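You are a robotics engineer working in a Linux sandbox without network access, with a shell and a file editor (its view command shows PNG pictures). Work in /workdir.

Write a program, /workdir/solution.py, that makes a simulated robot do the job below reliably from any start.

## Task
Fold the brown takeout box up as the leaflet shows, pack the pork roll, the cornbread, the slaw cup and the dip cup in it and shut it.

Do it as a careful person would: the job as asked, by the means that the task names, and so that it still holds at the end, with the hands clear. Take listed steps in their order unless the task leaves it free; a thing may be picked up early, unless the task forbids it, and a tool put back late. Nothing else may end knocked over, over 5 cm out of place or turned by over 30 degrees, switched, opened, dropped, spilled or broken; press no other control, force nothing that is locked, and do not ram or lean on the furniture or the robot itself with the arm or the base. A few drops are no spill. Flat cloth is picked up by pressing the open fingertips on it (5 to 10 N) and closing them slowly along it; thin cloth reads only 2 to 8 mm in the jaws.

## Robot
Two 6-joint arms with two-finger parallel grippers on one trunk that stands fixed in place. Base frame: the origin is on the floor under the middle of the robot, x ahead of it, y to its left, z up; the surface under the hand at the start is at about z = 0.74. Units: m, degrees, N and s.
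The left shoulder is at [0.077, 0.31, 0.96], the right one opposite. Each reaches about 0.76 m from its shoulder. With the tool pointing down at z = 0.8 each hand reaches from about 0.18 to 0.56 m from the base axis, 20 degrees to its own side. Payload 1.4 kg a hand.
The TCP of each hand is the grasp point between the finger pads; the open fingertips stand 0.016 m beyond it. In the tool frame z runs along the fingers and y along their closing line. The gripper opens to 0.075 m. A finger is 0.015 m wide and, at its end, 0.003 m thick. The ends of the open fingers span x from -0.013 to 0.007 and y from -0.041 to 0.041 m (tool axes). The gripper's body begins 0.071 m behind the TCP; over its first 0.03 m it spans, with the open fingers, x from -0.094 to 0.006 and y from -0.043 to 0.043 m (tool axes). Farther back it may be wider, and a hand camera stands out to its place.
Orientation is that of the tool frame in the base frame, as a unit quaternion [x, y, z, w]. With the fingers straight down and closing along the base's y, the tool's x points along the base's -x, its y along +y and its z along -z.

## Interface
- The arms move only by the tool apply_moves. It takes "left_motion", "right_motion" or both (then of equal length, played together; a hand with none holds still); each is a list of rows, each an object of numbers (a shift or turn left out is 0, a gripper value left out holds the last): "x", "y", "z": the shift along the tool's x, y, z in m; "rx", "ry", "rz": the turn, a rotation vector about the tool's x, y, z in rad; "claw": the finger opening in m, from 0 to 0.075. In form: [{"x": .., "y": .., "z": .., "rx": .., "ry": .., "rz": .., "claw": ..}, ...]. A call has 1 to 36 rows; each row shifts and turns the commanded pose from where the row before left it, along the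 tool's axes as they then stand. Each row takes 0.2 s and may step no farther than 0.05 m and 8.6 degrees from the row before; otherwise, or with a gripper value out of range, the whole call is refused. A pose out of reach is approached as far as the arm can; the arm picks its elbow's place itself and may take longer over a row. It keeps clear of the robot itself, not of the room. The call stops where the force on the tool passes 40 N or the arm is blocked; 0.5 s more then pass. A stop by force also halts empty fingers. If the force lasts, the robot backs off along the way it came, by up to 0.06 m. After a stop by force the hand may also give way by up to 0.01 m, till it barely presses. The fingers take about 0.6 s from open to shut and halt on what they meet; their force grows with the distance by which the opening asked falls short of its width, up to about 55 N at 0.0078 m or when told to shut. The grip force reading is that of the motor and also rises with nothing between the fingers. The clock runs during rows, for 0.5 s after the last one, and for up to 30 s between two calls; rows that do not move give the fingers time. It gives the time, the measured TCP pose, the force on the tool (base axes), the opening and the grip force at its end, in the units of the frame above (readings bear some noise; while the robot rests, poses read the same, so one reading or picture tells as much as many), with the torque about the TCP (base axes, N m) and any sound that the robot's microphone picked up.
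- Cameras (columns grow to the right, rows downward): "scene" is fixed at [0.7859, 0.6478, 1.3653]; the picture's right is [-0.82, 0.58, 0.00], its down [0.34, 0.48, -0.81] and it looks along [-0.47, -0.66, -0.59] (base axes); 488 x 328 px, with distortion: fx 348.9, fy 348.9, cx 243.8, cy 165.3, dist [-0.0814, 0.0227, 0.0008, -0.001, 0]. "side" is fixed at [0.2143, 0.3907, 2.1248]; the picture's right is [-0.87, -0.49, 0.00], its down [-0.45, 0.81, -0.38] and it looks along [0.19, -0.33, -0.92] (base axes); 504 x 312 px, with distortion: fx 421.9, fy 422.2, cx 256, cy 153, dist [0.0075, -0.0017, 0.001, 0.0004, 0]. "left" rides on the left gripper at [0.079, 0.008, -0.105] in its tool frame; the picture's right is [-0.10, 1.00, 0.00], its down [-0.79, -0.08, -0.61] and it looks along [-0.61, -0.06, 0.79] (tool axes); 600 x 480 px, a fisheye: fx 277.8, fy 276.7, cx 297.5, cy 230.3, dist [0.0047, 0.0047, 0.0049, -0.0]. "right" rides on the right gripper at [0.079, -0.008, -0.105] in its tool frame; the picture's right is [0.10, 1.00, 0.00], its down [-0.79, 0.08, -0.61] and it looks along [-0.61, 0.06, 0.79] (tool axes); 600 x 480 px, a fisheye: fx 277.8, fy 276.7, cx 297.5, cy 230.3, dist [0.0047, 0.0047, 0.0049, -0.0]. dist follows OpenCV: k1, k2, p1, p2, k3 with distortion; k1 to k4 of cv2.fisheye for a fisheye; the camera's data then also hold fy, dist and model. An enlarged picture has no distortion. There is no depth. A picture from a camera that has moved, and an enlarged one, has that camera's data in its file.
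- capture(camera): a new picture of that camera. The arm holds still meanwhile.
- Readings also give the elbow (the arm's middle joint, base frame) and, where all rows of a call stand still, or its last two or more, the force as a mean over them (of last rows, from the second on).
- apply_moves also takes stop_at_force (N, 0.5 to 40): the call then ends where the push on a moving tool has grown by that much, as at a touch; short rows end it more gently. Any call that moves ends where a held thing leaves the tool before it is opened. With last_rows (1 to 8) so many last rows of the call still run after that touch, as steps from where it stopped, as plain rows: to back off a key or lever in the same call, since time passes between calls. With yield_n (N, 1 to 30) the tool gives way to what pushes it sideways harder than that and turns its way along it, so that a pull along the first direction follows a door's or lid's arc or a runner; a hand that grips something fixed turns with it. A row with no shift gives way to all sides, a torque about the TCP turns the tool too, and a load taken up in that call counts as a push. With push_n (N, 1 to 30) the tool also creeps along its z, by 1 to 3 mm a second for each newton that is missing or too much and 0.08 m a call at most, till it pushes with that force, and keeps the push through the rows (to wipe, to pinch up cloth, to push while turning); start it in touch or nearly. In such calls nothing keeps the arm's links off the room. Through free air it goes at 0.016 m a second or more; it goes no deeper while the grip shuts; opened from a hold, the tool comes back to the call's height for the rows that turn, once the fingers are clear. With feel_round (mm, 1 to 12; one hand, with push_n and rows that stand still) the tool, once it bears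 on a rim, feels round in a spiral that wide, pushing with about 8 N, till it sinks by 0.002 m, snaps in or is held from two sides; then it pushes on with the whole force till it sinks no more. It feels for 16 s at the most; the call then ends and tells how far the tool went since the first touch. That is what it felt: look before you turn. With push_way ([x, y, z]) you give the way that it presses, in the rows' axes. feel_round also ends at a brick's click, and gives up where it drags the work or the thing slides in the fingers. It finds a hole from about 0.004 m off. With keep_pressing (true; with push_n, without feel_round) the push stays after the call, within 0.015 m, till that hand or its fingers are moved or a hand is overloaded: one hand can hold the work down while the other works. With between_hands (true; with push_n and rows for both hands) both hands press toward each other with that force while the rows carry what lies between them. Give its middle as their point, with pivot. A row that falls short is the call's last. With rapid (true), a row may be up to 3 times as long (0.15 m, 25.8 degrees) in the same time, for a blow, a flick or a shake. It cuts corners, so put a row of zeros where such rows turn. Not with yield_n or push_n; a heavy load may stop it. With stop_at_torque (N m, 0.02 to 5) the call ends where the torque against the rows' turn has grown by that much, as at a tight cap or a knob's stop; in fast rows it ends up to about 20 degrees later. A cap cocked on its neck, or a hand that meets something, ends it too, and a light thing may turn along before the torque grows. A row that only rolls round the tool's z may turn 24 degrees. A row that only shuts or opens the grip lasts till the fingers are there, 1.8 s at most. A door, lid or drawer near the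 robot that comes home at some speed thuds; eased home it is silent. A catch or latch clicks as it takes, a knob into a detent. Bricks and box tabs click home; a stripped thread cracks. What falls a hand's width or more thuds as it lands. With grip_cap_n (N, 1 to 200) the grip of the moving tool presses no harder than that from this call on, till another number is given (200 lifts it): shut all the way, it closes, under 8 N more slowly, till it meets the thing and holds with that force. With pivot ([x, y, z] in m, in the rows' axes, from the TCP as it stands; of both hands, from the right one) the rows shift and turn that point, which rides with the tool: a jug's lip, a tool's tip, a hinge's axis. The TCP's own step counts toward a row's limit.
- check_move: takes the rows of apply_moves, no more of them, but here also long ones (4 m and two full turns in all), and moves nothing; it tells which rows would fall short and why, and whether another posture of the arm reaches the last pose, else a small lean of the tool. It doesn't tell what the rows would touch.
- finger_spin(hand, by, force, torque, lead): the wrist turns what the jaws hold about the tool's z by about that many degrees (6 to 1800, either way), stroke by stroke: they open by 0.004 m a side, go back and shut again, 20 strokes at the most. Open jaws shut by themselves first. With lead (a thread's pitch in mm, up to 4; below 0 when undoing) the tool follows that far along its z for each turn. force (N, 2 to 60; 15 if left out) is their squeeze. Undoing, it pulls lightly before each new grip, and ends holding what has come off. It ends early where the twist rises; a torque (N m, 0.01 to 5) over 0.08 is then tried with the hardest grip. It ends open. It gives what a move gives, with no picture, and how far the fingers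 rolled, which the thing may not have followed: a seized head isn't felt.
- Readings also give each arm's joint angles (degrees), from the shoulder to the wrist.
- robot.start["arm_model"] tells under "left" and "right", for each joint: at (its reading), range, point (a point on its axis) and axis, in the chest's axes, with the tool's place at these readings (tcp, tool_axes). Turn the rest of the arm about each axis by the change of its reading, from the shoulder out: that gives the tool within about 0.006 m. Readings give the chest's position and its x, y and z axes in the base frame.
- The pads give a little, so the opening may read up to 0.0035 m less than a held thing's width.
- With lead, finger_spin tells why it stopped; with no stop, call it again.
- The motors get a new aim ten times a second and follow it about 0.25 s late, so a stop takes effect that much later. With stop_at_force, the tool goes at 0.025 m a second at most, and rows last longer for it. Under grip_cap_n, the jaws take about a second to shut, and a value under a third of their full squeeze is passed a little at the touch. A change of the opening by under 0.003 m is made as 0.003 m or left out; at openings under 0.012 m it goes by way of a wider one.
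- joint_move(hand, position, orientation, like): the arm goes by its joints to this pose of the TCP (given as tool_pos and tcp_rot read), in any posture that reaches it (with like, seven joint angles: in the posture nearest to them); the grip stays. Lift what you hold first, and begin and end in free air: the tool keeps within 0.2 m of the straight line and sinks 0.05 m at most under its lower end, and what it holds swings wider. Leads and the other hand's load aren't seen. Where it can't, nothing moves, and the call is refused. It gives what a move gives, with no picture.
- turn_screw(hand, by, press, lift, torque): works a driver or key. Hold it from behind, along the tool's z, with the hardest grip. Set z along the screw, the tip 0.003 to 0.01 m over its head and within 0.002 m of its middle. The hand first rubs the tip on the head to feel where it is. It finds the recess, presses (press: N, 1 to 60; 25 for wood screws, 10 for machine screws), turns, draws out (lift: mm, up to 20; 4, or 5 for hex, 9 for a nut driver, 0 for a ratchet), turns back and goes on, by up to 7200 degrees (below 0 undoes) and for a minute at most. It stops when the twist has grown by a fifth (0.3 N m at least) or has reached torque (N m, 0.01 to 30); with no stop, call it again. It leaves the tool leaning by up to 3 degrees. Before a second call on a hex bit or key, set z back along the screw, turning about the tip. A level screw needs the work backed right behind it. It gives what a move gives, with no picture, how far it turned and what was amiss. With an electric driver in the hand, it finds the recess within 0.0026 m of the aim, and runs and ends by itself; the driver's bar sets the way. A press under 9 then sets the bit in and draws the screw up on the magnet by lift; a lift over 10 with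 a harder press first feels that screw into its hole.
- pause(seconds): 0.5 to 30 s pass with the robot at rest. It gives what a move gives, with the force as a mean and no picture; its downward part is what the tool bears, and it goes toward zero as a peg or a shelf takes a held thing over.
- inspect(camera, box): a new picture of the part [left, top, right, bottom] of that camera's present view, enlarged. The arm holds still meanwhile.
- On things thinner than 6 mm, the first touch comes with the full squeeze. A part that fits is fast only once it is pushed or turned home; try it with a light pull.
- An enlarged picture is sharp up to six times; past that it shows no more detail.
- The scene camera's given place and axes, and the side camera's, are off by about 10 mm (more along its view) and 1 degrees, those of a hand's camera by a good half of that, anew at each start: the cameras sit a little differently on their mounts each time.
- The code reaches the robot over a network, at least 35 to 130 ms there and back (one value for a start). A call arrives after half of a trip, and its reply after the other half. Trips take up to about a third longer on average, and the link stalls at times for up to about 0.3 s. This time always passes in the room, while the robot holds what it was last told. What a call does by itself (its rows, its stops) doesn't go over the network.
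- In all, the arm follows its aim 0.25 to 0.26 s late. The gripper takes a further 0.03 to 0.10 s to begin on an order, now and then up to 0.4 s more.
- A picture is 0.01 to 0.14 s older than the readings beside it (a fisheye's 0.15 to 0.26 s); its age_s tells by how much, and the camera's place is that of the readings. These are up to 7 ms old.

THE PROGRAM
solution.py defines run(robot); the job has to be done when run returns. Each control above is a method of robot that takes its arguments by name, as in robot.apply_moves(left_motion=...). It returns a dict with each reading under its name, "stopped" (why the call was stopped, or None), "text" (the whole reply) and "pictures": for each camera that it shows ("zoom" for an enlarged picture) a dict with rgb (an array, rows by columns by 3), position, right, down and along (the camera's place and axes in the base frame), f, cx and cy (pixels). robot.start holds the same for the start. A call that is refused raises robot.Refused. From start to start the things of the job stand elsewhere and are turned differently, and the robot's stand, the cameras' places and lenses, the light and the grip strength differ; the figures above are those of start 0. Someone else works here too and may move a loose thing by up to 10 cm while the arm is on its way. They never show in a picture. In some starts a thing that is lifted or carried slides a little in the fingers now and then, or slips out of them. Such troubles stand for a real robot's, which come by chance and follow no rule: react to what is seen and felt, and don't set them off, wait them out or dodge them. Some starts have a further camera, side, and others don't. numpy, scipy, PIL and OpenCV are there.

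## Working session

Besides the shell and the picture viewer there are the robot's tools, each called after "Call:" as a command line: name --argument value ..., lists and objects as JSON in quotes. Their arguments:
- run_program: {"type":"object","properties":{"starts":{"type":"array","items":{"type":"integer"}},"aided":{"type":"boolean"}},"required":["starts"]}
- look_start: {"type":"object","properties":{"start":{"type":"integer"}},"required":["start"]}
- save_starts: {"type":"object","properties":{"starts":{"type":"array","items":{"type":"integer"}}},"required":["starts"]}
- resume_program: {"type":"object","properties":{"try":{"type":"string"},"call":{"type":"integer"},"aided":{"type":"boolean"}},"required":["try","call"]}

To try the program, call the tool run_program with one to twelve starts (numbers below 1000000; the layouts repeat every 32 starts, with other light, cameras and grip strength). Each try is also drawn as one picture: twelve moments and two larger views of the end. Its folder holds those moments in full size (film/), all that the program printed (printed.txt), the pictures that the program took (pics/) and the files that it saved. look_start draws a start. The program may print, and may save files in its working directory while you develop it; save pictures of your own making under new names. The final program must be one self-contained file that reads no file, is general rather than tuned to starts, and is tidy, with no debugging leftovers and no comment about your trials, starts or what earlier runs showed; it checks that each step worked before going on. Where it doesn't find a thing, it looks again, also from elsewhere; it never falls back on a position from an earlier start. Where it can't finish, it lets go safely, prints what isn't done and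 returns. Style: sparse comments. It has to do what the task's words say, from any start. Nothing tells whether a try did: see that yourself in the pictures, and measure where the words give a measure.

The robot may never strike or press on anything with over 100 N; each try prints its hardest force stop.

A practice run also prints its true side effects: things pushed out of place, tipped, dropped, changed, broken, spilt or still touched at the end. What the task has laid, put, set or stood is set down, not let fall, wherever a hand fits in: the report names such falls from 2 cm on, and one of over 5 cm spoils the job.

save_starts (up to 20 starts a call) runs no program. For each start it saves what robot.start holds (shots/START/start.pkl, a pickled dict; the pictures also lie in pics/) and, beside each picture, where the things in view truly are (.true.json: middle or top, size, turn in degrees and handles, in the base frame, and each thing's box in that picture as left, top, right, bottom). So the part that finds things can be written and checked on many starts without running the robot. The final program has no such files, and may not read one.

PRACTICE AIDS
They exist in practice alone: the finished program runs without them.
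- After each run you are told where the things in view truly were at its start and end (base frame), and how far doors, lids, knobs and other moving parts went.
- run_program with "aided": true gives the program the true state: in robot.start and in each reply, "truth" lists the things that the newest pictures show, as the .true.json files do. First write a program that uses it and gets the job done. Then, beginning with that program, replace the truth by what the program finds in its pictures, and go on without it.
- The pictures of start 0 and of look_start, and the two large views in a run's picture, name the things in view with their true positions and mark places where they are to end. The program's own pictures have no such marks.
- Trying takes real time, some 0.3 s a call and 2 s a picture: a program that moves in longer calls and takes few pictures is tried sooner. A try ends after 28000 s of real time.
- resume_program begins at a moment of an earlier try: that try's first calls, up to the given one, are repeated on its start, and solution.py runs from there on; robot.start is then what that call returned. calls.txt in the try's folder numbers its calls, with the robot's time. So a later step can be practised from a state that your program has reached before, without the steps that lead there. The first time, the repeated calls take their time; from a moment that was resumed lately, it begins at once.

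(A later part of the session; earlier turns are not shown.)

```bash
cd /workdir && cat dev/dbg.py dev/vis.py dev/cal.py
```

```text
import pickle
np.set_printoptions(suppress=True,linewidth=200,precision=1)
LOG=open('log.txt','w')
def log(*a): print(*a,file=LOG,flush=True)
def notes(r): return ' | '.join(l for l in r['text'].split('\n') if not l.startswith(('t:','left_','right_','left joints','right joints','chest','stops so far')))[:260]
SHORT={'back wall':'bw','right back ear':'rbe','right side':'rs','left back ear':'lbe','lid':'lid','left side':'ls','right lid wing':'rw','front wall':'fw','left lid wing':'lw','right front ear':'rfe','wall top':'top','inner wall':'iw','left front ear':'lfe','lid flap':'flap'}
HIDE=set()
def truth(r):
    o={}
    for t in r.get('truth',[]):
        if t['name']=='brown takeout box': o['box']=t
        elif 'now' in t: o[SHORT[t['name'][18:]]]=t['now']
    return o
def tstr(r):
    o=truth(r); b=o.pop('box',None)
    return (f"[{b['centre'][0]*1000:.0f} {b['centre'][1]*1000:.0f} {b['yaw']:.0f}{' t%d'%b['tilt'] if b['tilt'] else ''}] " if b else '')+' '.join(f'{k}={v:.0f}' for k,v in sorted(o.items()) if abs(v)>1.6 and k not in HIDE)
def save_state(arms,box,name,extra=None):
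    pickle.dump(dict(arms={a.name:{k:v for k,v in a.__dict__.items() if k not in('robot','last','other')} for a in arms},box=(*box.c[:2],box.yaw,box.angles),extra=extra,v=2),open(name+'.pkl','wb'))
def load_state(robot,f):
    d=pickle.load(open(f,'rb')); arms=[]
    for n in ('left','right'):
        a=Arm.__new__(Arm); a.__dict__.update(d['arms'][n]); a.robot=robot; a.last=robot.start; a.__dict__.setdefault('bias',np.zeros(6)); a.__dict__.setdefault('goal',a.aim); arms.append(a)
        if 'v' not in d: a.cal[18]-=0.0055
    load_state.extra=d['extra']; arms[0].other,arms[1].other=arms[1],arms[0]
    return arms[0],arms[1],Box(*d['box'])
def show(tag,a,B):
    rec(a); p,R=a.true(a.raw); W=a.push
    f=lambda v,k=1,d=0:'('+' '.join(f'{x*k:.{d}f}' for x in v)+')'
    log(tag,'tip',f(B.b(p),1000,1),'err',f((p-a.goal[0])@B.R,1000),f(np.degrees(logm(R@a.goal[1].T))@B.R),'push',f(W@B.R,1,1),'|F|',round(np.linalg.norm(a.force)),'w',round(a.width*1000,1),a.last.get(a.name+'_finger_force'),tstr(a.last))
REC=[]
def rec(a):
    r=a.last; n=a.name
    REC.append((n,a.cmd,a.raw,r[n+'_wrist_force'],r[n+'_wrist_torque'],r.get(n+'_joint angles')))
    pickle.dump(REC,open('rec.pkl','wb'))

LONG={'bw':'back','rbe':'near back ear','rs':'near','lbe':'far back ear','lid':'lid','ls':'far','rw':'near wing','fw':'front','lw':'far wing','rfe':'near front ear','top':'top','iw':'inner','lfe':'far front ear','flap':'flap'}
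class Track:
    def __init__(s,robot,B,off): s.robot,s.B,s.off=robot,B,np.array(off)
    def take(s,r):
        t=truth(r); b=t.pop('box',None)
        if b: s.B.set(b['centre'][0]+s.off[0],b['centre'][1]+s.off[1],b['yaw']+s.off[2])
        s.B.angles.update({LONG[k]:v for k,v in t.items()}); return tstr(r)
    def look(s,cam='side'):
        r=s.robot.capture(camera=cam); log('LOOK',s.take(r))
def st(tag,p,a):
    c,Q=a.true(a.raw); w=a.width; s=np.sign(Q[:,1]@p.M[:,0]); d=Q[:,1]*s*(w/2+0.001)
    O=p.foot+p.M@vec(p.behind,0,-0.003); c=c+Q[:,0]*(0.005 if Q[2,0]<0 else -0.006)
    f=lambda v:'(%.1f %.1f %.1f)'%tuple((v-O)@p.M*1000)
    log('  ',tag,'A',f(c-d),'B',f(c+d),'phi %.1f'%np.degrees(np.arcsin(unit(d)[2])),'w %.1f'%(w*1e3),'F',(a.force@p.M).round(0),tone(a.last,p.name))

def tone(r,name):
    o=truth(r); b=o.pop('box',None); k=[k for k,v in LONG.items() if v==name][0]
    return (f"[{b['centre'][0]*1000:.0f} {b['centre'][1]*1000:.0f} {b['yaw']:.0f}] " if b else '')+(f'{o[k]:.0f}' if k in o else '?')+(' iw %s fw %s'%(o.get('iw'),o.get('fw')) if name=='top' else '')
def project(c,Q):
    x,y,z=Q[...,0],Q[...,1],Q[...,2]; d=c.get('dist')
    if c.get('model')=='fisheye':
        r=np.hypot(x,y); th=np.arctan2(r,z); t2=th*th
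        s=th*(1+t2*(d[0]+t2*(d[1]+t2*(d[2]+t2*d[3]))))/np.maximum(r,1e-9)
        u,v=x*s,y*s
    else:
        z=np.maximum(z,1e-4); u,v=x/z,y/z
        if d is not None:
            r2=np.minimum(u*u+v*v,2); k=1+r2*(d[0]+r2*(d[1]+r2*d[4]))
            u,v=u*k+2*d[2]*u*v+d[3]*(r2+2*u*u), v*k+d[2]*(r2+2*v*v)+2*d[3]*u*v
    return np.stack([c['cx']+c['f']*u, c['cy']+c.get('fy',c['f'])*v],-1)
def campose(c):
    U,_,V=np.linalg.svd(np.array([c['right'],c['down'],c['along']],float).T); return np.array(c['position'],float),U@V
HALF=np.array([(0,-202),(39.6,-202),(41.5,-205),(72.5,-205),(74.4,-202),(95.9,-202),(99,-145.5),(102.6,-145.5),(104.8,-147.7),(142.3,-147.7),(152.5,-128),(152.5,-88.8),(154.4,-88.8),(154.4,88.8),(152.5,88.8),(152.5,128),(142.3,147.7),(104.8,147.7),(97.2,150.7),(106,152.4),(115,158.7),(124,169),(133,182.7),(141.5,200.4),(141.5,293.3),(97.2,310.2),(97.2,317.6),(91.5,317.6),(80,362),(0,362)])/1000
OUTLINE=np.r_[HALF,HALF[-2:0:-1]*[-1,1]]
def outline_points(gap=0.005):
    P,N=[],[]
    for a,b in zip(OUTLINE,np.roll(OUTLINE,-1,0)):
        l=np.linalg.norm(b-a)
        if l<0.011: continue
        n=max(1,int((l-0.006)/gap)); d=(b-a)/l
        for t in np.linspace(0.004,l-0.004,n) if n>1 else [l/2]:
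            P.append([*(a+d*t),0.003]); N.append([d[1],-d[0],0])
    return np.array(P),np.array(N)
def cardness(rgb):
    f=cv2.GaussianBlur(rgb.astype(np.float32),(0,0),0.8)
    return np.sqrt(np.maximum(f[...,0]-0.75*f[...,2],0)+4)
def sample(img,uv):
    s=uv.shape[:-1]; uv=uv.astype(np.float32).reshape(-1,s[-1] if len(s)>1 else 1,2)
    return cv2.remap(img,uv[...,0],uv[...,1],cv2.INTER_LINEAR,borderMode=cv2.BORDER_REPLICATE).reshape(s)
def fit_flat(c,t,R,reach=(30,20,12,8,5,3,3),dbg=None):
    """t,R: camera pose in box frame"""
    P0,N=outline_points(); img=cardness(c['rgb']); H,W=img.shape; R0,t0=R,t
    for w in reach:
        P=P0.copy(); P[((t-P)*N).sum(1)>0,2]=0.0003
        f=lambda t,R,P=P: project(c,(P-t)@R)
        uv=f(t,R); T=project(c,(P+np.cross([0,0,1],N)*1e-3-t)@R)-uv; n=np.c_[T[:,1],-T[:,0]]; n/=np.linalg.norm(n,axis=1)[:,None]
        n*=np.sign(((project(c,(P+N*1e-3-t)@R)-uv)*n).sum(1))[:,None]
        s=np.arange(-w-1.5,w+1.51,0.5); prof=sample(img,uv[:,None]+n[:,None]*s[None,:,None])
        g=prof[:,:-6]-prof[:,6:]; k=np.argmax(g*(1-0.3*np.abs(s[3:-3])/w),1).clip(1,g.shape[1]-2); i=np.arange(len(k))
        a,b,d=g[i,k-1],g[i,k],g[i,k+1]; off=s[3:-3][k]+0.5*np.clip(0.5*(a-d)/np.minimum(a-2*b+d,-1e-6),-1,1)
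        ok=(uv[:,0]>4)&(uv[:,0]<W-5)&(uv[:,1]>4)&(uv[:,1]<H-5)&(b>1.3)
        if c.get('model')=='fisheye': ok&=np.hypot(uv[:,0]-c['cx'],uv[:,1]-c['cy'])<300
        J=np.stack([((f(t+e*1e-4,R)-uv)*n).sum(1)/1e-4 for e in np.eye(3)]+[((f(t,Rot.from_rotvec(e*1e-4).as_matrix()@R)-uv)*n).sum(1)/1e-4 for e in np.eye(3)],1)
        x=np.zeros(6); lam=np.diag([1/0.02**2]*3+[1/0.08**2]*3)*max(1,w*w/4); cur=np.r_[t-t0,Rot.from_matrix(R@R0.T).as_rotvec()]
        for sc in (w,w/2,w/4,w/6,w/6):
            e=off-J@x; wt=ok/(1+(e/max(sc,0.6))**2)**2
            x=np.linalg.solve(J.T@(J*wt[:,None])+lam,J.T@(wt*off)-lam@cur)
        t=t+x[:3]; R=Rot.from_rotvec(x[3:]).as_matrix()@R
    good=ok&(np.abs(e)<1.2)
    if dbg is not None:
        im=c['rgb'].copy()
        for p,g in zip(f(t,R),good): cv2.circle(im,(int(p[0]*8),int(p[1]*8)),8,(0,255,0) if g else (255,0,0),-1,shift=3)
        dbg.append(im)
    return t,R,good.sum(),np.sqrt(np.mean(e[good]**2))
def fingertip(c,guess,up):
    """apex of a dark finger over card, in pixels"""
    k=4; r=26; up=unit(up); side=np.array([-up[1],up[0]])
    a,b=np.meshgrid(np.arange(-r*k,r*k+1)/k,np.arange(-r*k,r*k+1)/k)
    uv=guess+a[...,None]*side-b[...,None]*up
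    red=sample(c['rgb'][...,0].astype(np.float32),uv); card=sample(cardness(c['rgb']),uv)
    lo,hi=np.percentile(red,2),np.percentile(red,60)
    if hi<lo+50: return None
    n,lab,st,_=cv2.connectedComponentsWithStats((red<(lo+hi)/2).astype(np.uint8))
    if n<2: return None
    j=1+np.argmax(st[1:,4]); m=lab==j; top=st[j,1]
    if top<5*k or top>(2*r-10)*k or not m[-1].any(): return None
    xs=np.nonzero(m[top:top+3*k])[1]; x=xs.mean()
    if not 7*k<x<(2*r-7)*k or m[top+8*k].sum()>19*k: return None
    x=int(x); ring=card[top-4*k:top+8*k,x-7*k:x+7*k][~cv2.dilate(m.astype(np.uint8),np.ones((4*k+1,4*k+1)))[top-4*k:top+8*k,x-7*k:x+7*k].astype(bool)]
    if ring.min()<0.8*np.median(ring) or np.median(ring)<4.5: return None
    return guess+(xs.mean()/k-r)*side-(top/k-r)*up
CAL_SIGMA = np.array([1, 1.5, 2, 4, 3, 3] + [0.012] * 3 + [0.008] * 3 + [0.008, 0.008, 0.012] + [0.02] * 3 + [0.002, 0.001, 0.002] + [1.5, 1.5, 3, 3])


FRICTION = vec(0.28, 0.62, 0.46, 0.35, 0.35, 0.43)


class Arm:
    going = np.zeros(6)

    def __init__(self, robot, name):
        self.robot, self.name = robot, name
        self.cal = np.zeros(len(CAL_SIGMA))
        self.read(robot.start)
        self.cmd = self.raw
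        self.claw = self.width
        p, R = campose(robot.start['pictures'][name])
        self.mount = self.raw[1].T @ (p - self.raw[0]), self.raw[1].T @ R
        self.views, self.tips = [], []
        self.bias, self.goal = np.zeros(6), self.raw

    def read(self, r):
        n = self.name
        if n + '_tool_pos' in r:
            R = Rot.from_quat(r[n + '_tcp_rot']).as_matrix()
            self.raw = np.array(r[n + '_tool_pos']) + R @ TIP, R
            self.force = np.array(r[n + '_wrist_force'])
            self.width = r[n + '_gripper_width']
            self.last = r

    def offsets(self, q, cal):
        """How far the joints truly stand from their readings."""
        pts, R = links(self.name, q)
        mass, out = pts[4] - R @ vec(0.04, 0, 0.13), hor(q[..., 0])
        levers = [((mass - p) * way).sum(-1) for p, way in zip(pts, (out, out, out, np.cross(UP, out)))]
        return cal[:6] + np.stack([0 * levers[0], *levers, 0 * levers[0]], -1) * np.r_[0, cal[21:25], 0] / 0.3

    def mounted(self, points, cal):
        s = shoulder(self.name)
        return (points - s) @ expm(cal[9:12]).T + s + cal[6:9]

    def pose(self, q, cal=None):
        cal = self.cal if cal is None else cal
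        p, R = fk(self.name, q + self.offsets(q, cal))
        return self.mounted(p + R @ cal[18:21], cal), expm(cal[9:12]) @ R

    def body(self, q, width=0.0):
        centres, radii = body(self.name, q + self.offsets(q, self.cal), width)
        return np.float32(self.mounted(centres, self.cal)), radii

    def true(self, reading):
        return self.pose(ik(self.name, *reading)[0])

    def solve(self, tip, R):
        """Joint readings that put the fingertip there, and the degrees left to the nearest limit."""
        cal, B, s = self.cal, expm(self.cal[9:12]), shoulder(self.name)
        q, reach = ik(self.name, (tip - cal[6:9] - s) @ B + s - B.T @ R @ cal[18:21], B.T @ R)
        q = q - self.offsets(q - cal[:6], cal)
        return q, np.minimum(slack(q), reach * 600)

    def joints(self, tip, R):
        return self.solve(tip, R)[0]

    def lens(self, cal):
        p, R = self.mount
        return p + R @ cal[12:15] - cal[18:21], R @ expm(cal[15:18])

    def joints_of(self, pic):
        p, R = campose(pic)
        R = R @ self.mount[1].T
        return ik(self.name, p - R @ self.mount[0], R)[0]

    def camera(self, q, cal=None):
        cal = self.cal if cal is None else cal
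        p, R = self.pose(q, cal)
        cp, cR = self.lens(cal)
        return p + R @ cp, R @ cR

    def tip_pixel(self, pic, y, cal, back=0.0):
        cp, cR = self.lens(cal)
        return project(pic, (vec(0.0055, y, -back) - cp) @ cR)

    @property
    def pos(self):
        return self.true(self.raw)[0]

    @property
    def aim(self):
        return self.true(self.cmd)

    @property
    def push(self):
        """Force that the soft joints put on the fingertip."""
        q = ik(self.name, *self.raw)[0]
        lag = wrap(ik(self.name, *self.cmd)[0] - q) - self.bias
        weight = vec(1, 1, 1, 4, 4, 4)
        J = jacobian(self.name, q)[:3].T
        return np.linalg.lstsq(J * weight[:, None], GAINS * np.radians(lag) * weight, rcond=None)[0]

    def target(self, tip, R, force=(0, 0, 0), torque=(0, 0, 0), going=0):
        q = self.joints(tip, R)
        return fk(self.name, q + self.bias + going * FRICTION + np.degrees(jacobian(self.name, q).T @ np.r_[force, torque] / GAINS))

    def rows(self, way, step, turn, counts=None):
        """Rows through waypoints (tip, axes[, force, torque, claw, least rows]); None keeps the last."""
        rows, self.counts = [], []
        p, R = self.cmd
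        q, going = self.joints(*self.goal), self.going
        for k, point in enumerate(way):
            tip, axes, force, torque, claw, least = tuple(point) + (None, None, ZERO, ZERO, None, 1)[len(point):]
            q, before = self.joints(tip, axes), q
            going = np.clip(going + wrap(q - before) / 0.25, -1, 1)
            p1, R1 = self.target(tip, axes, force, torque, going)
            p0, R0, rv = p, R, logm(R.T @ R1)
            shift = norm(p1 - R1 @ TIP - p0 + R0 @ TIP)
            n = max(least, int(np.ceil(max(shift / step, np.degrees(norm(rv)) / turn))))
            n = n if counts is None else counts[k]
            self.counts.append(n)
            for i in range(1, n + 1):
                pn, Rn = p0 + (p1 - p0) * i / n, R0 @ expm(rv * i / n)
                d = R.T @ (pn - Rn @ TIP - p + R @ TIP)
                rows.append(dict(zip(('x', 'y', 'z', 'rx', 'ry', 'rz'), map(float, np.r_[d, rv / n]))))
                p, R = pn, Rn
            if claw is not None:
                rows[-n]['claw'] = self.claw = float(claw)
        self.next_going = going
        return rows, (p, R)

    def send(self, rows, **kw):
        self.short = False
        for i in range(0, len(rows), 36):
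            r = self.robot.apply_moves(**{self.name + '_motion': rows[i:i + 36]}, **kw)
            self.read(r)
            if notes(r): log('NOTE', self.name, notes(r))
            self.short = bool(r['stopped']) or 'out of reach' in r['text']
            if self.short:
                self.cmd = self.raw
                return False
        return True

    def bearable(self, point):
        """The share of a waypoint's load under which the tool still counts as following."""
        tip, R, force, torque = point[:4]
        lag = norm(self.target(tip, R, force, torque)[0] - self.target(tip, R)[0])
        return min(1.0, 0.085 / max(lag, 1e-6))

    def path(self, way, step=0.03, turn=7.5, claw=None, hold=0, **kw):
        rows, end = self.rows(way, step, turn)
        rows += [{} for _ in range(hold)]
        if claw is not None:
            rows[0]['claw'] = self.claw = float(claw)
        self.goal, self.going = way[-1][:2], self.next_going
        if self.send(rows, **kw):
            self.cmd = end
        return not self.short

    def grip(self, claw, cap=200, hold=2):
        self.claw = float(claw)
        return self.send([{'claw': self.claw}] + [{} for _ in range(hold)], grip_cap_n=cap)

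    def go(self, tip, R=None, force=(0, 0, 0), torque=(0, 0, 0), **kw):
        return self.path([(tip, self.goal[1] if R is None else R, force, torque)], **kw)

    def by(self, d, **kw):
        return self.go(self.goal[0] + d, **kw)

    def settle(self, n=3, tol=0.0015):
        for _ in range(n):
            p, R = self.true(self.raw)
            if np.linalg.norm(self.goal[0] - p) < tol and np.linalg.norm(logm(self.goal[1] @ R.T)) < 0.015:
                break
            error = wrap(self.joints(*self.goal) - ik(self.name, *self.raw)[0])
            back = (error * self.going < 0) & (np.abs(error) > 0.1)
            self.bias = np.clip(self.bias + 0.9 * error * ~back, -2, 2)
            self.going = np.where(back, np.sign(error), self.going)
            self.go(*self.goal)


def together(a, way_a, b, way_b, step=0.03, turn=7.5, **kw):
    """Both hands pass their waypoints at the same moments."""
    pairs = (a, way_a), (b, way_b)
    for arm, way in pairs:
        arm.rows(way, step, turn)
    counts = np.maximum(a.counts, b.counts)
    (rows_a, end_a), (rows_b, end_b) = (arm.rows(way, step, turn, counts) for arm, way in pairs)
    a.goal, b.goal, a.going, b.going = way_a[-1][:2], way_b[-1][:2], a.next_going, b.next_going
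    for i in range(0, len(rows_a), 36):
        r = a.robot.apply_moves(**{a.name + '_motion': rows_a[i:i + 36], b.name + '_motion': rows_b[i:i + 36]}, **kw)
        a.read(r)
        b.read(r)
        if notes(r): log('NOTE', notes(r))
        a.short = b.short = bool(r['stopped']) or 'out of reach' in r['text']
        if a.short:
            a.cmd, b.cmd = a.raw, b.raw
            return False
    a.cmd, b.cmd = end_a, end_b
    return True


def take_view(arm, box, dbg=None):
    pic = arm.robot.capture(camera=arm.name)['pictures'][arm.name]
    q = arm.joints_of(pic)
    p, R = arm.camera(q)
    t, Rc, n, rms = fit_flat(pic, box.b(p), box.R.T @ R, dbg=dbg)
    if n >= 70:
        arm.views.append((q, t, Rc))
    if arm.width > 0.07:
        for y in (arm.width / 2 + 0.0013, -arm.width / 2 - 0.0013):
            g = arm.tip_pixel(pic, y, arm.cal)
            uv = fingertip(pic, g, g - arm.tip_pixel(pic, y, arm.cal, 0.01))
            if uv is not None:
                arm.tips.append((y, uv))
    arm.pic = {k: v for k, v in pic.items() if k != 'rgb'}
    return n


def calibrate(arms, box):
    n = len(CAL_SIGMA)
    start = vec(*box.c[:2], box.yaw)

    def residuals(x):
        b = Box(*(start + x[:3] * [0.02, 0.02, 3]))
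        out = [x]
        for i, arm in enumerate(arms):
            cal = x[3 + i * n:3 + (i + 1) * n] * CAL_SIGMA
            tip = -arm.mount[0] @ arm.mount[1]
            for q, t, Rc in arm.views:
                p, R = arm.camera(q, cal)
                out += [(p + R @ tip - b.w(t + Rc @ tip)) / 0.0008, logm(R @ (b.R @ Rc).T) / 0.004]
            for s in (1, -1):
                seen = [(y, *uv) for y, uv in arm.tips if y * s > 0]
                if seen:
                    y, u, v = np.median(seen, 0)
                    out.append((arm.tip_pixel(arm.pic, y, cal) - [u, v]) / 0.3)
        return np.concatenate(out)

    x = least_squares(residuals, np.r_[0, 0, 0, np.concatenate([a.cal / CAL_SIGMA for a in arms])], max_nfev=6).x
    fit = least_squares(residuals, x, loss='soft_l1', f_scale=2, max_nfev=8)
    box.set(*(start + fit.x[:3] * [0.02, 0.02, 3]))
    for i, arm in enumerate(arms):
        arm.cal = fit.x[3 + i * n:3 + (i + 1) * n] * CAL_SIGMA
    return np.sqrt(np.mean(fit.fun[len(x):] ** 2))
```

```bash
cd /workdir && cat dev/plan.py
```

```text
class Failed(Exception):
    pass


def postures(name, tip, tilts=(0, 10, 20, 30, 40, 50), step=20):
    """Tool axes all round, as seen from the shoulder."""
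    az = azimuth(tip - shoulder(name))
    grid = np.array([(a, t, r) for t in tilts for a in np.arange(-180, 180, 360 / max(1, round(t * 0.6))) for r in range(-180, 180, step)], float)
    return rz(az + grid[:, 0]) @ ry(-grid[:, 1]) @ rz(grid[:, 2] - grid[:, 0]) @ np.diag([-1.0, 1, -1])


def room(arm, q, box, things, touched=(), width=0.0):
    """Least distance from the arm to the table, the trunk, the things and the card that it isn't to touch."""
    C, r = arm.body(q, width)
    fingers, rest = (C[..., :FINGERS, :], r[:FINGERS]), (C[..., FINGERS:, :], r[FINGERS:])
    return np.min([slab_gap(*fingers, box.slabs(touched) + things), slab_gap(*rest, box.slabs() + things + TRUNK),
                   (C[..., 32:, 2] - r[32:]).min(-1) - TABLE - CARD], 0)


def guarded(arm, q, width=0.0):
    """Room to the trunk as the robot's own guard reckons it from the asked angles."""
    return slab_gap(*coarse(*body(arm.name, q, width)), TRUNK) - 0.006


def cloud(arm, q, asked, width=0.0):
    """All the room that the arm takes at these joint angles, as one set of balls."""
    parts = [coarse(*arm.body(np.reshape(q, (-1, 6)), width)), coarse(*body(arm.name, np.reshape(asked, (-1, 6)), width))]
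    centres = np.concatenate([part[0] for part in parts])
    return centres.reshape(-1, 3), np.tile(parts[0][1], len(centres))


def merit(lee, gap):
    return np.minimum(np.minimum(lee / 14, gap / 0.012), 1)


def rate(arm, moments, things):
    """Merit of each posture along moments of (tips, axes, force, box, panels that may be touched, opening)."""
    lee, angles = 99, []
    for tips, Rs, force, *_ in moments:
        q, left = arm.solve(tips, Rs)
        angles.append((q, loaded(arm.name, q, force)))
        lee = np.minimum(lee, np.minimum(left, slack(angles[-1][1]) + 3))
    gap = np.where(lee > 5, 1.0, -1.0)
    for (q, asked), (*_, box, touched, width) in zip(angles, moments):
        ok = gap > 0.002
        if ok.any():
            gap[ok] = np.min([gap[ok], room(arm, q[ok], box, things, touched, width), guarded(arm, asked[ok], width)], 0)
    return merit(lee, gap)


def route(arm, q0, q1, box, things, other, width):
    """Joint angles along a free way from q0 to q1."""
    def margin(q):
        return np.min([room(arm, q, box, things, (), width) / 0.025, guarded(arm, q, width) / 0.015, slack(q) / 5,
                       ball_gap(*coarse(*body(arm.name, q, width)), *other) / 0.04, (arm.pose(q)[0][..., 2] - TABLE) / 0.03], 0)

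    def along(corners, n):
        f = (np.arange(1, n + 1) / n)[:, None]
        legs = corners[..., :-1, None, :] * (1 - f) + corners[..., 1:, None, :] * f
        return legs.reshape(*corners.shape[:-2], -1, 6)

    def cost(corners):
        return np.abs(np.diff(corners, axis=-2) * [1.6, 1.6, 1.2, 1, 1, 1]).max(-1).sum(-1)

    need = min(1.0, 0.85 * margin(np.array([q0, q1])).min())
    rng = np.random.default_rng(0)
    best = -np.inf, None
    for spread in (0, 8, 16, 30):
        n = 120 if spread else 1
        shift = rng.normal(size=(n, 1, 6)) * [0.7, 0.7, 0.7, 1.5, 1.5, 2] + [0, -0.8, 0, 0.8, 0, 0]
        vias = q0 + (q1 - q0) * np.sort(rng.uniform(size=(n, 2, 1)), 1) + spread * (shift + 0.4 * rng.normal(size=(n, 2, 6)))
        ways = np.concatenate([np.tile(q0, (n, 1, 1)), vias, np.tile(q1, (n, 1, 1))], 1)
        ways = ways[np.argsort(cost(ways))]
        rough = margin(along(ways, 3)).min(-1)
        for i in np.argsort(-np.minimum(rough, need), kind='stable')[:8]:
            m = margin(along(ways[i], 14)).min()
            if m > best[0]:
                best = m, ways[i]
            if m >= need:
                return along(ways[i], 14)
    if best[0] < min(0.4, need - 0.2):
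        raise Failed(f'no free way for the {arm.name} arm')
    return along(best[1], 14)


def thin(arm, way):
    """Poses along the way, one row apart."""
    tips, Rs = fk(arm.name, way)
    turn = np.degrees(np.arccos(np.clip((np.einsum('nij,nij->n', Rs[1:], Rs[:-1]) - 1) / 2, -1, 1)))
    done = np.r_[0, np.cumsum(np.maximum(norm(np.diff(tips, axis=0)) / 0.04, turn / 7.5) + 1e-9)]
    marks = np.linspace(0, done[-1], int(done[-1]) + 2)[1:]
    return list(zip(*arm.pose(np.stack([np.interp(marks, done, j) for j in way.T], 1))))


def finger_edges():
    depth = np.arange(0, 60, 2.0)
    half = np.interp(depth, (0, 28, 68), (2, 6.5, 23.5))
    return np.array([(x, s * h, -d) for d, h in zip(depth, half) for x in (6, -7 - 0.93 * d) for s in (1, -1)]) / 1000


EDGES = finger_edges()


def standoff(slab, P, away, Rs, edges=EDGES):
    """How far from P the shut fingers must stand to just touch the slab."""
    middle, R, half = slab
    Q = np.moveaxis((P[..., None, :] - middle + edges @ np.swapaxes(Rs, -1, -2)) @ R, -1, 0)
    v = away @ R + 1e-9
    ends = [(-q / k - abs(h / k), -q / k + abs(h / k)) for q, k, h in zip(Q, v, half)]
    enter, leave = np.max([e[0] for e in ends], 0), np.min([e[1] for e in ends], 0)
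    return np.where(leave > enter, leave, -0.03).max(-1)


class Touch:
    """One moment of a push on a panel's outer face, with a thrust toward its hinge."""

    def __init__(self, box, name, radius, along, force, thrust=0.0, width=0.0, lead=0.0):
        self.box, self.name, self.radius, self.width, self.thrust, self.lead = box, name, radius, width, thrust, lead
        O, M = box.hinge(name)
        self.P = O + M @ vec(radius, along, 0)
        self.away = unit(vec(*-M[:2, 2], max(-M[2, 2], 0)))
        self.force = M @ vec(-thrust, 0, force)
        self.turn = expm(unit(np.cross(UP, self.away)) * np.radians(lead))

    def level(self, Rs):
        return self.P + UP * np.maximum(0, TABLE + 0.0015 + lowest(Rs) - self.P[2])[..., None]

    def tips(self, Rs):
        P = self.level(Rs)
        return P + self.away * standoff(self.box.slab(self.name), P, self.away, Rs)[..., None]

    def flaw(self, Rs, tips):
        """Loss of merit where the fingers bear too near the hinge or far above their tips."""
        further, P = self.box.bent({self.name: self.box.angles[self.name] + 12}), self.level(Rs)
        d = (tips - P) @ self.away
        if self.lead:
            return 15 * (d - standoff(self.box.slab(self.name), P, self.away, Rs, EDGES[:20])) + 6 * np.abs(d)
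        lever = (d - standoff(further.slab(self.name), P, self.away, Rs)) / np.radians(12)
        return 6 * np.abs(d) + (0 if self.thrust else np.maximum(0, 1 - lever / self.radius / 0.7))


class Sweep:
    """Shut fingers carry a panel through its touches."""

    def __init__(self, touches, touched=()):
        self.touches, self.touched = touches, touched or (touches[0].name,)

    def postures(self, hand, middle):
        return postures(hand, middle, (0, 10, 20, 30, 40))

    def options(self, arm, things, count=12):
        """The best unlike postures: merit, axes, the pose to come from and the balls that the arm sweeps."""
        first, middle = self.touches[0], self.touches[len(self.touches) // 2].P
        Rs = self.postures(arm.name, middle)
        Rs = Rs[arm.solve(middle, self.touches[len(self.touches) // 2].turn @ Rs)[1] > 3]
        if not len(Rs):
            return []
        axes = [t.turn @ Rs for t in self.touches]
        tips = [t.tips(R) for t, R in zip(self.touches, axes)]
        entry = tips[0] + first.away * 0.012 - axes[0][..., 2] * 0.045
        moments = [(entry, axes[0], ZERO, first.box, (), first.width), (tips[0] + first.away * 0.012, axes[0], ZERO, first.box, self.touched, first.width)]
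        moments += [(tip, R, t.force, t.box, self.touched, t.width) for tip, R, t in zip(tips, axes, self.touches)]
        flaws = [t.flaw(R, tip) for tip, R, t in zip(tips, axes, self.touches)]
        score = rate(arm, moments, things) - np.max(flaws[1:], 0) - 0.1 * (1 + axes[0][:, 2, 2])
        out = []
        for i in np.argsort(-score):
            if score[i] < 0.2 or len(out) == count:
                break
            if all(np.trace(Rs[i].T @ o[1]) < 2.8 for o in out):
                picks = [moments[k] for k in (0, 2, len(moments) // 2, -3, -1)]
                qs = [arm.joints(m[0][i], m[1][i]) for m in picks]
                out.append((score[i], Rs[i], entry[i], cloud(arm, qs[1::2], [loaded(arm.name, q, m[2]) for q, m in zip(qs, picks)])))
        return out


CHAIN = ('front', 'top', 'inner')


class Straddle(Touch):
    """A touch by the inner one of the open fingers, with the other outside the front wall."""

    def outward(self, Rs):
        return Rs[..., 1] * np.sign(Rs[..., 1] @ -self.box.R[:, 1])[..., None] * self.width / 2

    def tips(self, Rs):
        return super().tips(Rs) + self.outward(Rs)

    def flaw(self, Rs, tips):
        return 0 * tips[:, 0]


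class Saddle(Straddle):
    """The fingers astride the upright front wall, the inner tip that far inside it and below its top."""

    def __init__(self, box, along, inside, below, width, load):
        slope = np.degrees(np.arctan2(below + 0.005, inside - 0.005))
        super().__init__(box.bent({'front': 90, 'top': 80, 'inner': min(100, 10 + slope)}), 'inner', 0.03, along, 0, 0, width)
        O, M = self.box.hinge('front')
        self.P, self.force = O + M @ vec(span('front') - below, along, inside), -UP * load

    def tips(self, Rs):
        return self.P + UP * lowest(Rs)[..., None] + self.outward(Rs)


class Rollover(Sweep):
    """One finger carries the front wall up and the inner wall over; the other closes on the wall from outside."""

    def __init__(self, box, along):
        now = [box.angles[n] for n in CHAIN]
        overlap = span('top') * sind(sum(now))
        touches = []
        for front in (0, 8, 22, 38, 55, 72, 90):
            state = np.maximum((front, 27, 4), now) if front else now
            radius = span('inner') - overlap / sind(min(sum(state), 55))
            touches.append(Straddle(box.bent(dict(zip(CHAIN, state))), 'inner', radius, along, 1.5 * (front > 0), 0.8, 0, 35))
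        again = (((55, 22, 2), 32, 0, 0, 30), ((45, 22, 2), 20, 0, 0, 30), ((62, 24, 3), 20, 0, 1, 25), ((78, 26, 4), 21, 30, 2, 15), ((90, 35, 6), 23, 52, 3.5, 5))
        for state, radius, width, force, lead in again:
            touches.append(Straddle(box.bent(dict(zip(CHAIN, state))), 'inner', radius / 1000, along, force, 0, width / 1000, lead))
        sinking = ((27, -19, 52, 3), (32, -5, 46, 6), (32, 8, 38, 9), (30, 22, 35, 9), (29, 35, 34, 8))
        touches += [Saddle(box, along, inside / 1000, below / 1000, width / 1000, load) for inside, below, width, load in sinking]
        self.clamp = Saddle(box, along, 0.0085, 0.035, 0.01, 0)
        super().__init__(touches, CHAIN + ('near front ear', 'far front ear'))

    def postures(self, hand, middle):
        yaw, roll, pitch = (a.ravel() for a in np.meshgrid((-8, 0, 8, 172, 180, 188), (-8, 0, 8), np.arange(-40, 41, 8.0)))
        return self.touches[0].box.R @ rx(roll) @ ry(pitch) @ rz(yaw) @ frame(-UP, vec(1, 0, 0))


class Grip:
    """One moment at which the fingers hold a panel by its faces and turn with it."""

    def __init__(self, box, name, spot, start, swivel=0.6):
        O, M = box.hinge(name)
        turn = M @ start.hinge(name)[1].T
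        self.box, self.name, self.force, self.width = box, name, ZERO, 0.03 if box is start else 0.012
        self.P, self.away, self.turn = O + M @ spot, M[:, 0], expm(-swivel * (logm(turn) @ M[:, 2]) * M[:, 2]) @ turn

    def tips(self, Rs):
        return self.P + 0 * Rs[..., 0]

    def flaw(self, Rs, tips):
        return 0 * tips[:, 0]


class Haul(Sweep):
    def __init__(self, boxes, name, spot, touched=(), swivel=0.6):
        super().__init__([Grip(box, name, spot, boxes[0], swivel) for box in boxes], touched)

    def postures(self, hand, middle):
        pitch, flip = (a.ravel() for a in np.meshgrid(np.arange(-63, 64, 7.0), (1, -1)))
        first = self.touches[0]
        return first.box.hinge(first.name)[1] @ rz(pitch) @ frame(vec(-1, 0, 0), np.multiply.outer(flip, vec(0, 1, 0)))


def pin_options(arm, spots, boxes, things, load, pull):
    """Poses in which shut fingers can hold the card down: merit, tips, axes and balls."""
    Rs = [postures(arm.name, spot, step=30) for spot in spots]
    tips = np.concatenate([spot + UP * lowest(R)[:, None] for spot, R in zip(spots, Rs)])
    Rs = np.concatenate(Rs)
    force = pull - UP * load
    score = rate(arm, [(tips - Rs[..., 2] * 0.04, Rs, ZERO, boxes[0], (), 0)] + [(tips, Rs, force, b, (), 0) for b in boxes], things)
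    tips, Rs, score = tips[score > 0.3], Rs[score > 0.3], score[score > 0.3]
    q = arm.joints(tips, Rs)
    asked = loaded(arm.name, q, force)
    lag = norm(fk(arm.name, asked)[0] - fk(arm.name, q)[0])
    score = score - 2 * lag - 20 * np.maximum(0, lag - 0.08)
    keep = np.argsort(-score)[:900]
    centres, radii = coarse(*body(arm.name, np.stack([q, asked], 1)[keep]))
    return score[keep], tips[keep], Rs[keep], centres, radii


def plan_pair(arms, sweeps, spots, things, load):
    """Plans, the best first, for one hand to sweep while the other holds the card down."""
    plans = []
    touches = sweeps[0].touches
    boxes = [touches[k].box for k in (0, len(touches) // 2, -1)]
    pull = capped(-max((t.force * [1, 1, 0] for t in touches), key=norm), 0.45 * load)
    for arm in arms:
        if plans and max(p[0] for p in plans) > 0.7:
            break
        options = [(*o, sweep) for sweep in sweeps for o in sweep.options(arm, things)]
        if not options:
            continue
        held, tips, Rs, centres, radii = pin_options(arm.other, spots, boxes, things, load, pull)
        for score, R, entry, balls, sweep in sorted(options, key=lambda o: -o[0])[:16 if len(held) else 0]:
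            twist = np.max([np.abs(np.cross(t.P - tips, t.force)[:, 2]) for t in sweep.touches], 0)
            total = np.minimum(held, score) + 0.2 * (held + score - 2) - 0.6 * twist
            top = np.argsort(-total)
            for part in (top[:150], top[150:]):
                if len(part):
                    apart = ball_gap(centres[part], radii, *balls).min(-1)
                    both = total[part] + np.minimum(0, apart / 0.045 - 1) * 1.2
                    i = part[np.argmax(both)]
                    plans.append((both.max(), arm, sweep, R, entry, tips[i], Rs[i], apart[np.argmax(both)], score, held[i]))
                    if apart[np.argmax(both)] > 0.04:
                        break
    return sorted(plans, key=lambda p: -p[0])


WIDE = 0.075


class Bite:
    """One finger stands inside the crease while the other takes the panel from outside and rolls it up about the first."""

    def __init__(self, box, name, along, pitch, flip, top, behind=0.046):
        O, self.M = box.bent({name: 0}).hinge(name)
        self.box, self.name, self.top, self.length = box, name, top, span(name)
        self.behind = min(behind, WIDE - 0.007 - self.length * cosd(box.angles[name]))
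        self.foot = O + self.M @ vec(-self.behind, 0, CARD / 2) + np.multiply.outer(along, self.M[:, 1])
        self.stance = rx(pitch) @ frame(-UP, np.multiply.outer(flip, vec(0, 1, 0)))
        self.corner = np.where(pitch * flip < 0, 0.005, -0.006) * np.minimum(1, np.abs(pitch) / 5)

    def point(self, roll, width, lift=0.0, down=0.0, inward=0.0, share=0.0, twist=0.0):
        R = self.M @ ry(-roll) @ self.stance
        across = self.M @ ry(-roll) @ vec(width / 2 + 0.001, 0, 0)
        corner = R[..., 0] * self.corner[..., None]
        force = self.M @ vec(-inward, 0, -down)
        torque = np.cross(corner + across * (2 * share - 1), force) - self.M[:, 1] * twist
        return self.foot + UP * lift + across - corner, R, force, torque

    def slip(self, arm, roll):
        """How far the inner finger stands from its place."""
        return (arm.pos - self.point(roll, arm.width)[0]) * [1, 1, 0]

    def width(self, roll, angle):
        return self.behind * cosd(roll) + self.length * max(0, cosd(angle - roll)) + CARD / 2

    def carried(self, roll, start, angle):
        """The panel's angle at this roll if its edge stays where the finger took it."""
        height = self.length * sind(angle - start) + self.behind * (sind(roll) - sind(start))
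        return roll + np.degrees(np.arcsin(min(height / self.length, 0.75)))

    def shown(self, roll, width):
        return roll + np.degrees(np.arccos(np.clip((width - self.behind * cosd(roll)) / self.length, 0, 1)))

    def moments(self):
        box, name, angle = self.box, self.name, self.box.angles[self.name]
        poses = [(-2, WIDE, 0.02 + self.length * sind(angle), 0), (-2, WIDE, 0, 12), (0, self.width(0, 90), 0, 12),
                 (self.top / 2, 0.06, 0, 12), (self.top, WIDE, 0, 10), (self.top, self.width(self.top, 130), 0, 12)]
        return [(*self.point(*pose)[:3], box, [name] + [n for n in PANELS if PANELS[n][0] == name], pose[1]) for pose in poses]


def plan_bite(arms, box, name, things, alongs, behind=0.046):
    along, pitch, flip = (a.ravel() for a in np.meshgrid(alongs, np.arange(-40, 41, 8.0), (1, -1)))
    best = -np.inf, None, None
    for arm in arms:
        for top in (40, 34, 28):
            score = rate(arm, Bite(box, name, along, pitch, flip, top, behind).moments(), things) - np.abs(pitch) / 150 - np.abs(along - np.mean(alongs)) + top / 50 - 0.8
            i = np.argmax(score)
            if score[i] > best[0]:
                best = score[i], arm, Bite(box, name, along[i], pitch[i], flip[i], top, behind), vec(along[i] * 1000, pitch[i], flip[i], top)
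    return best


def between(box, goal, share):
    return Box(*(box.c + (goal.c - box.c) * share)[:2], box.yaw + wrap(goal.yaw - box.yaw) * share, box.angles)


def plan_drag(arms, box, goal, spots, things, load):
    """The hand, spot and axes (both in the box's frame) with which the open fingers can drag the card to the goal."""
    yaw, pitch = (a.ravel() for a in np.meshgrid(np.arange(0, 360, 15.0), np.arange(-40, 41, 10.0)))
    stances = rz(yaw) @ ry(pitch) @ frame(-UP, vec(1, 0, 0))
    best = -np.inf, None, None, None
    for arm in arms:
        for spot in spots:
            force = unit(goal.w(spot) - box.w(spot)) * load * 0.55 - UP * load
            moments = []
            for share, lift, f in ((0, 0.05, ZERO), (0, 0, force), (0.5, 0, force), (1, 0, force), (1, 0.05, ZERO)):
                b = between(box, goal, share)
                moments.append((b.w(spot) + UP * (lift + lowest(b.R @ stances))[:, None], b.R @ stances, f, b, (), WIDE))
            score = rate(arm, moments, things) - np.abs(pitch) / 200 - norm(spot[:2] - vec(0, 0.05))
            i = np.argmax(score)
            if score[i] > best[0]:
                best = score[i], arm, spot, stances[i]
    return best
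```

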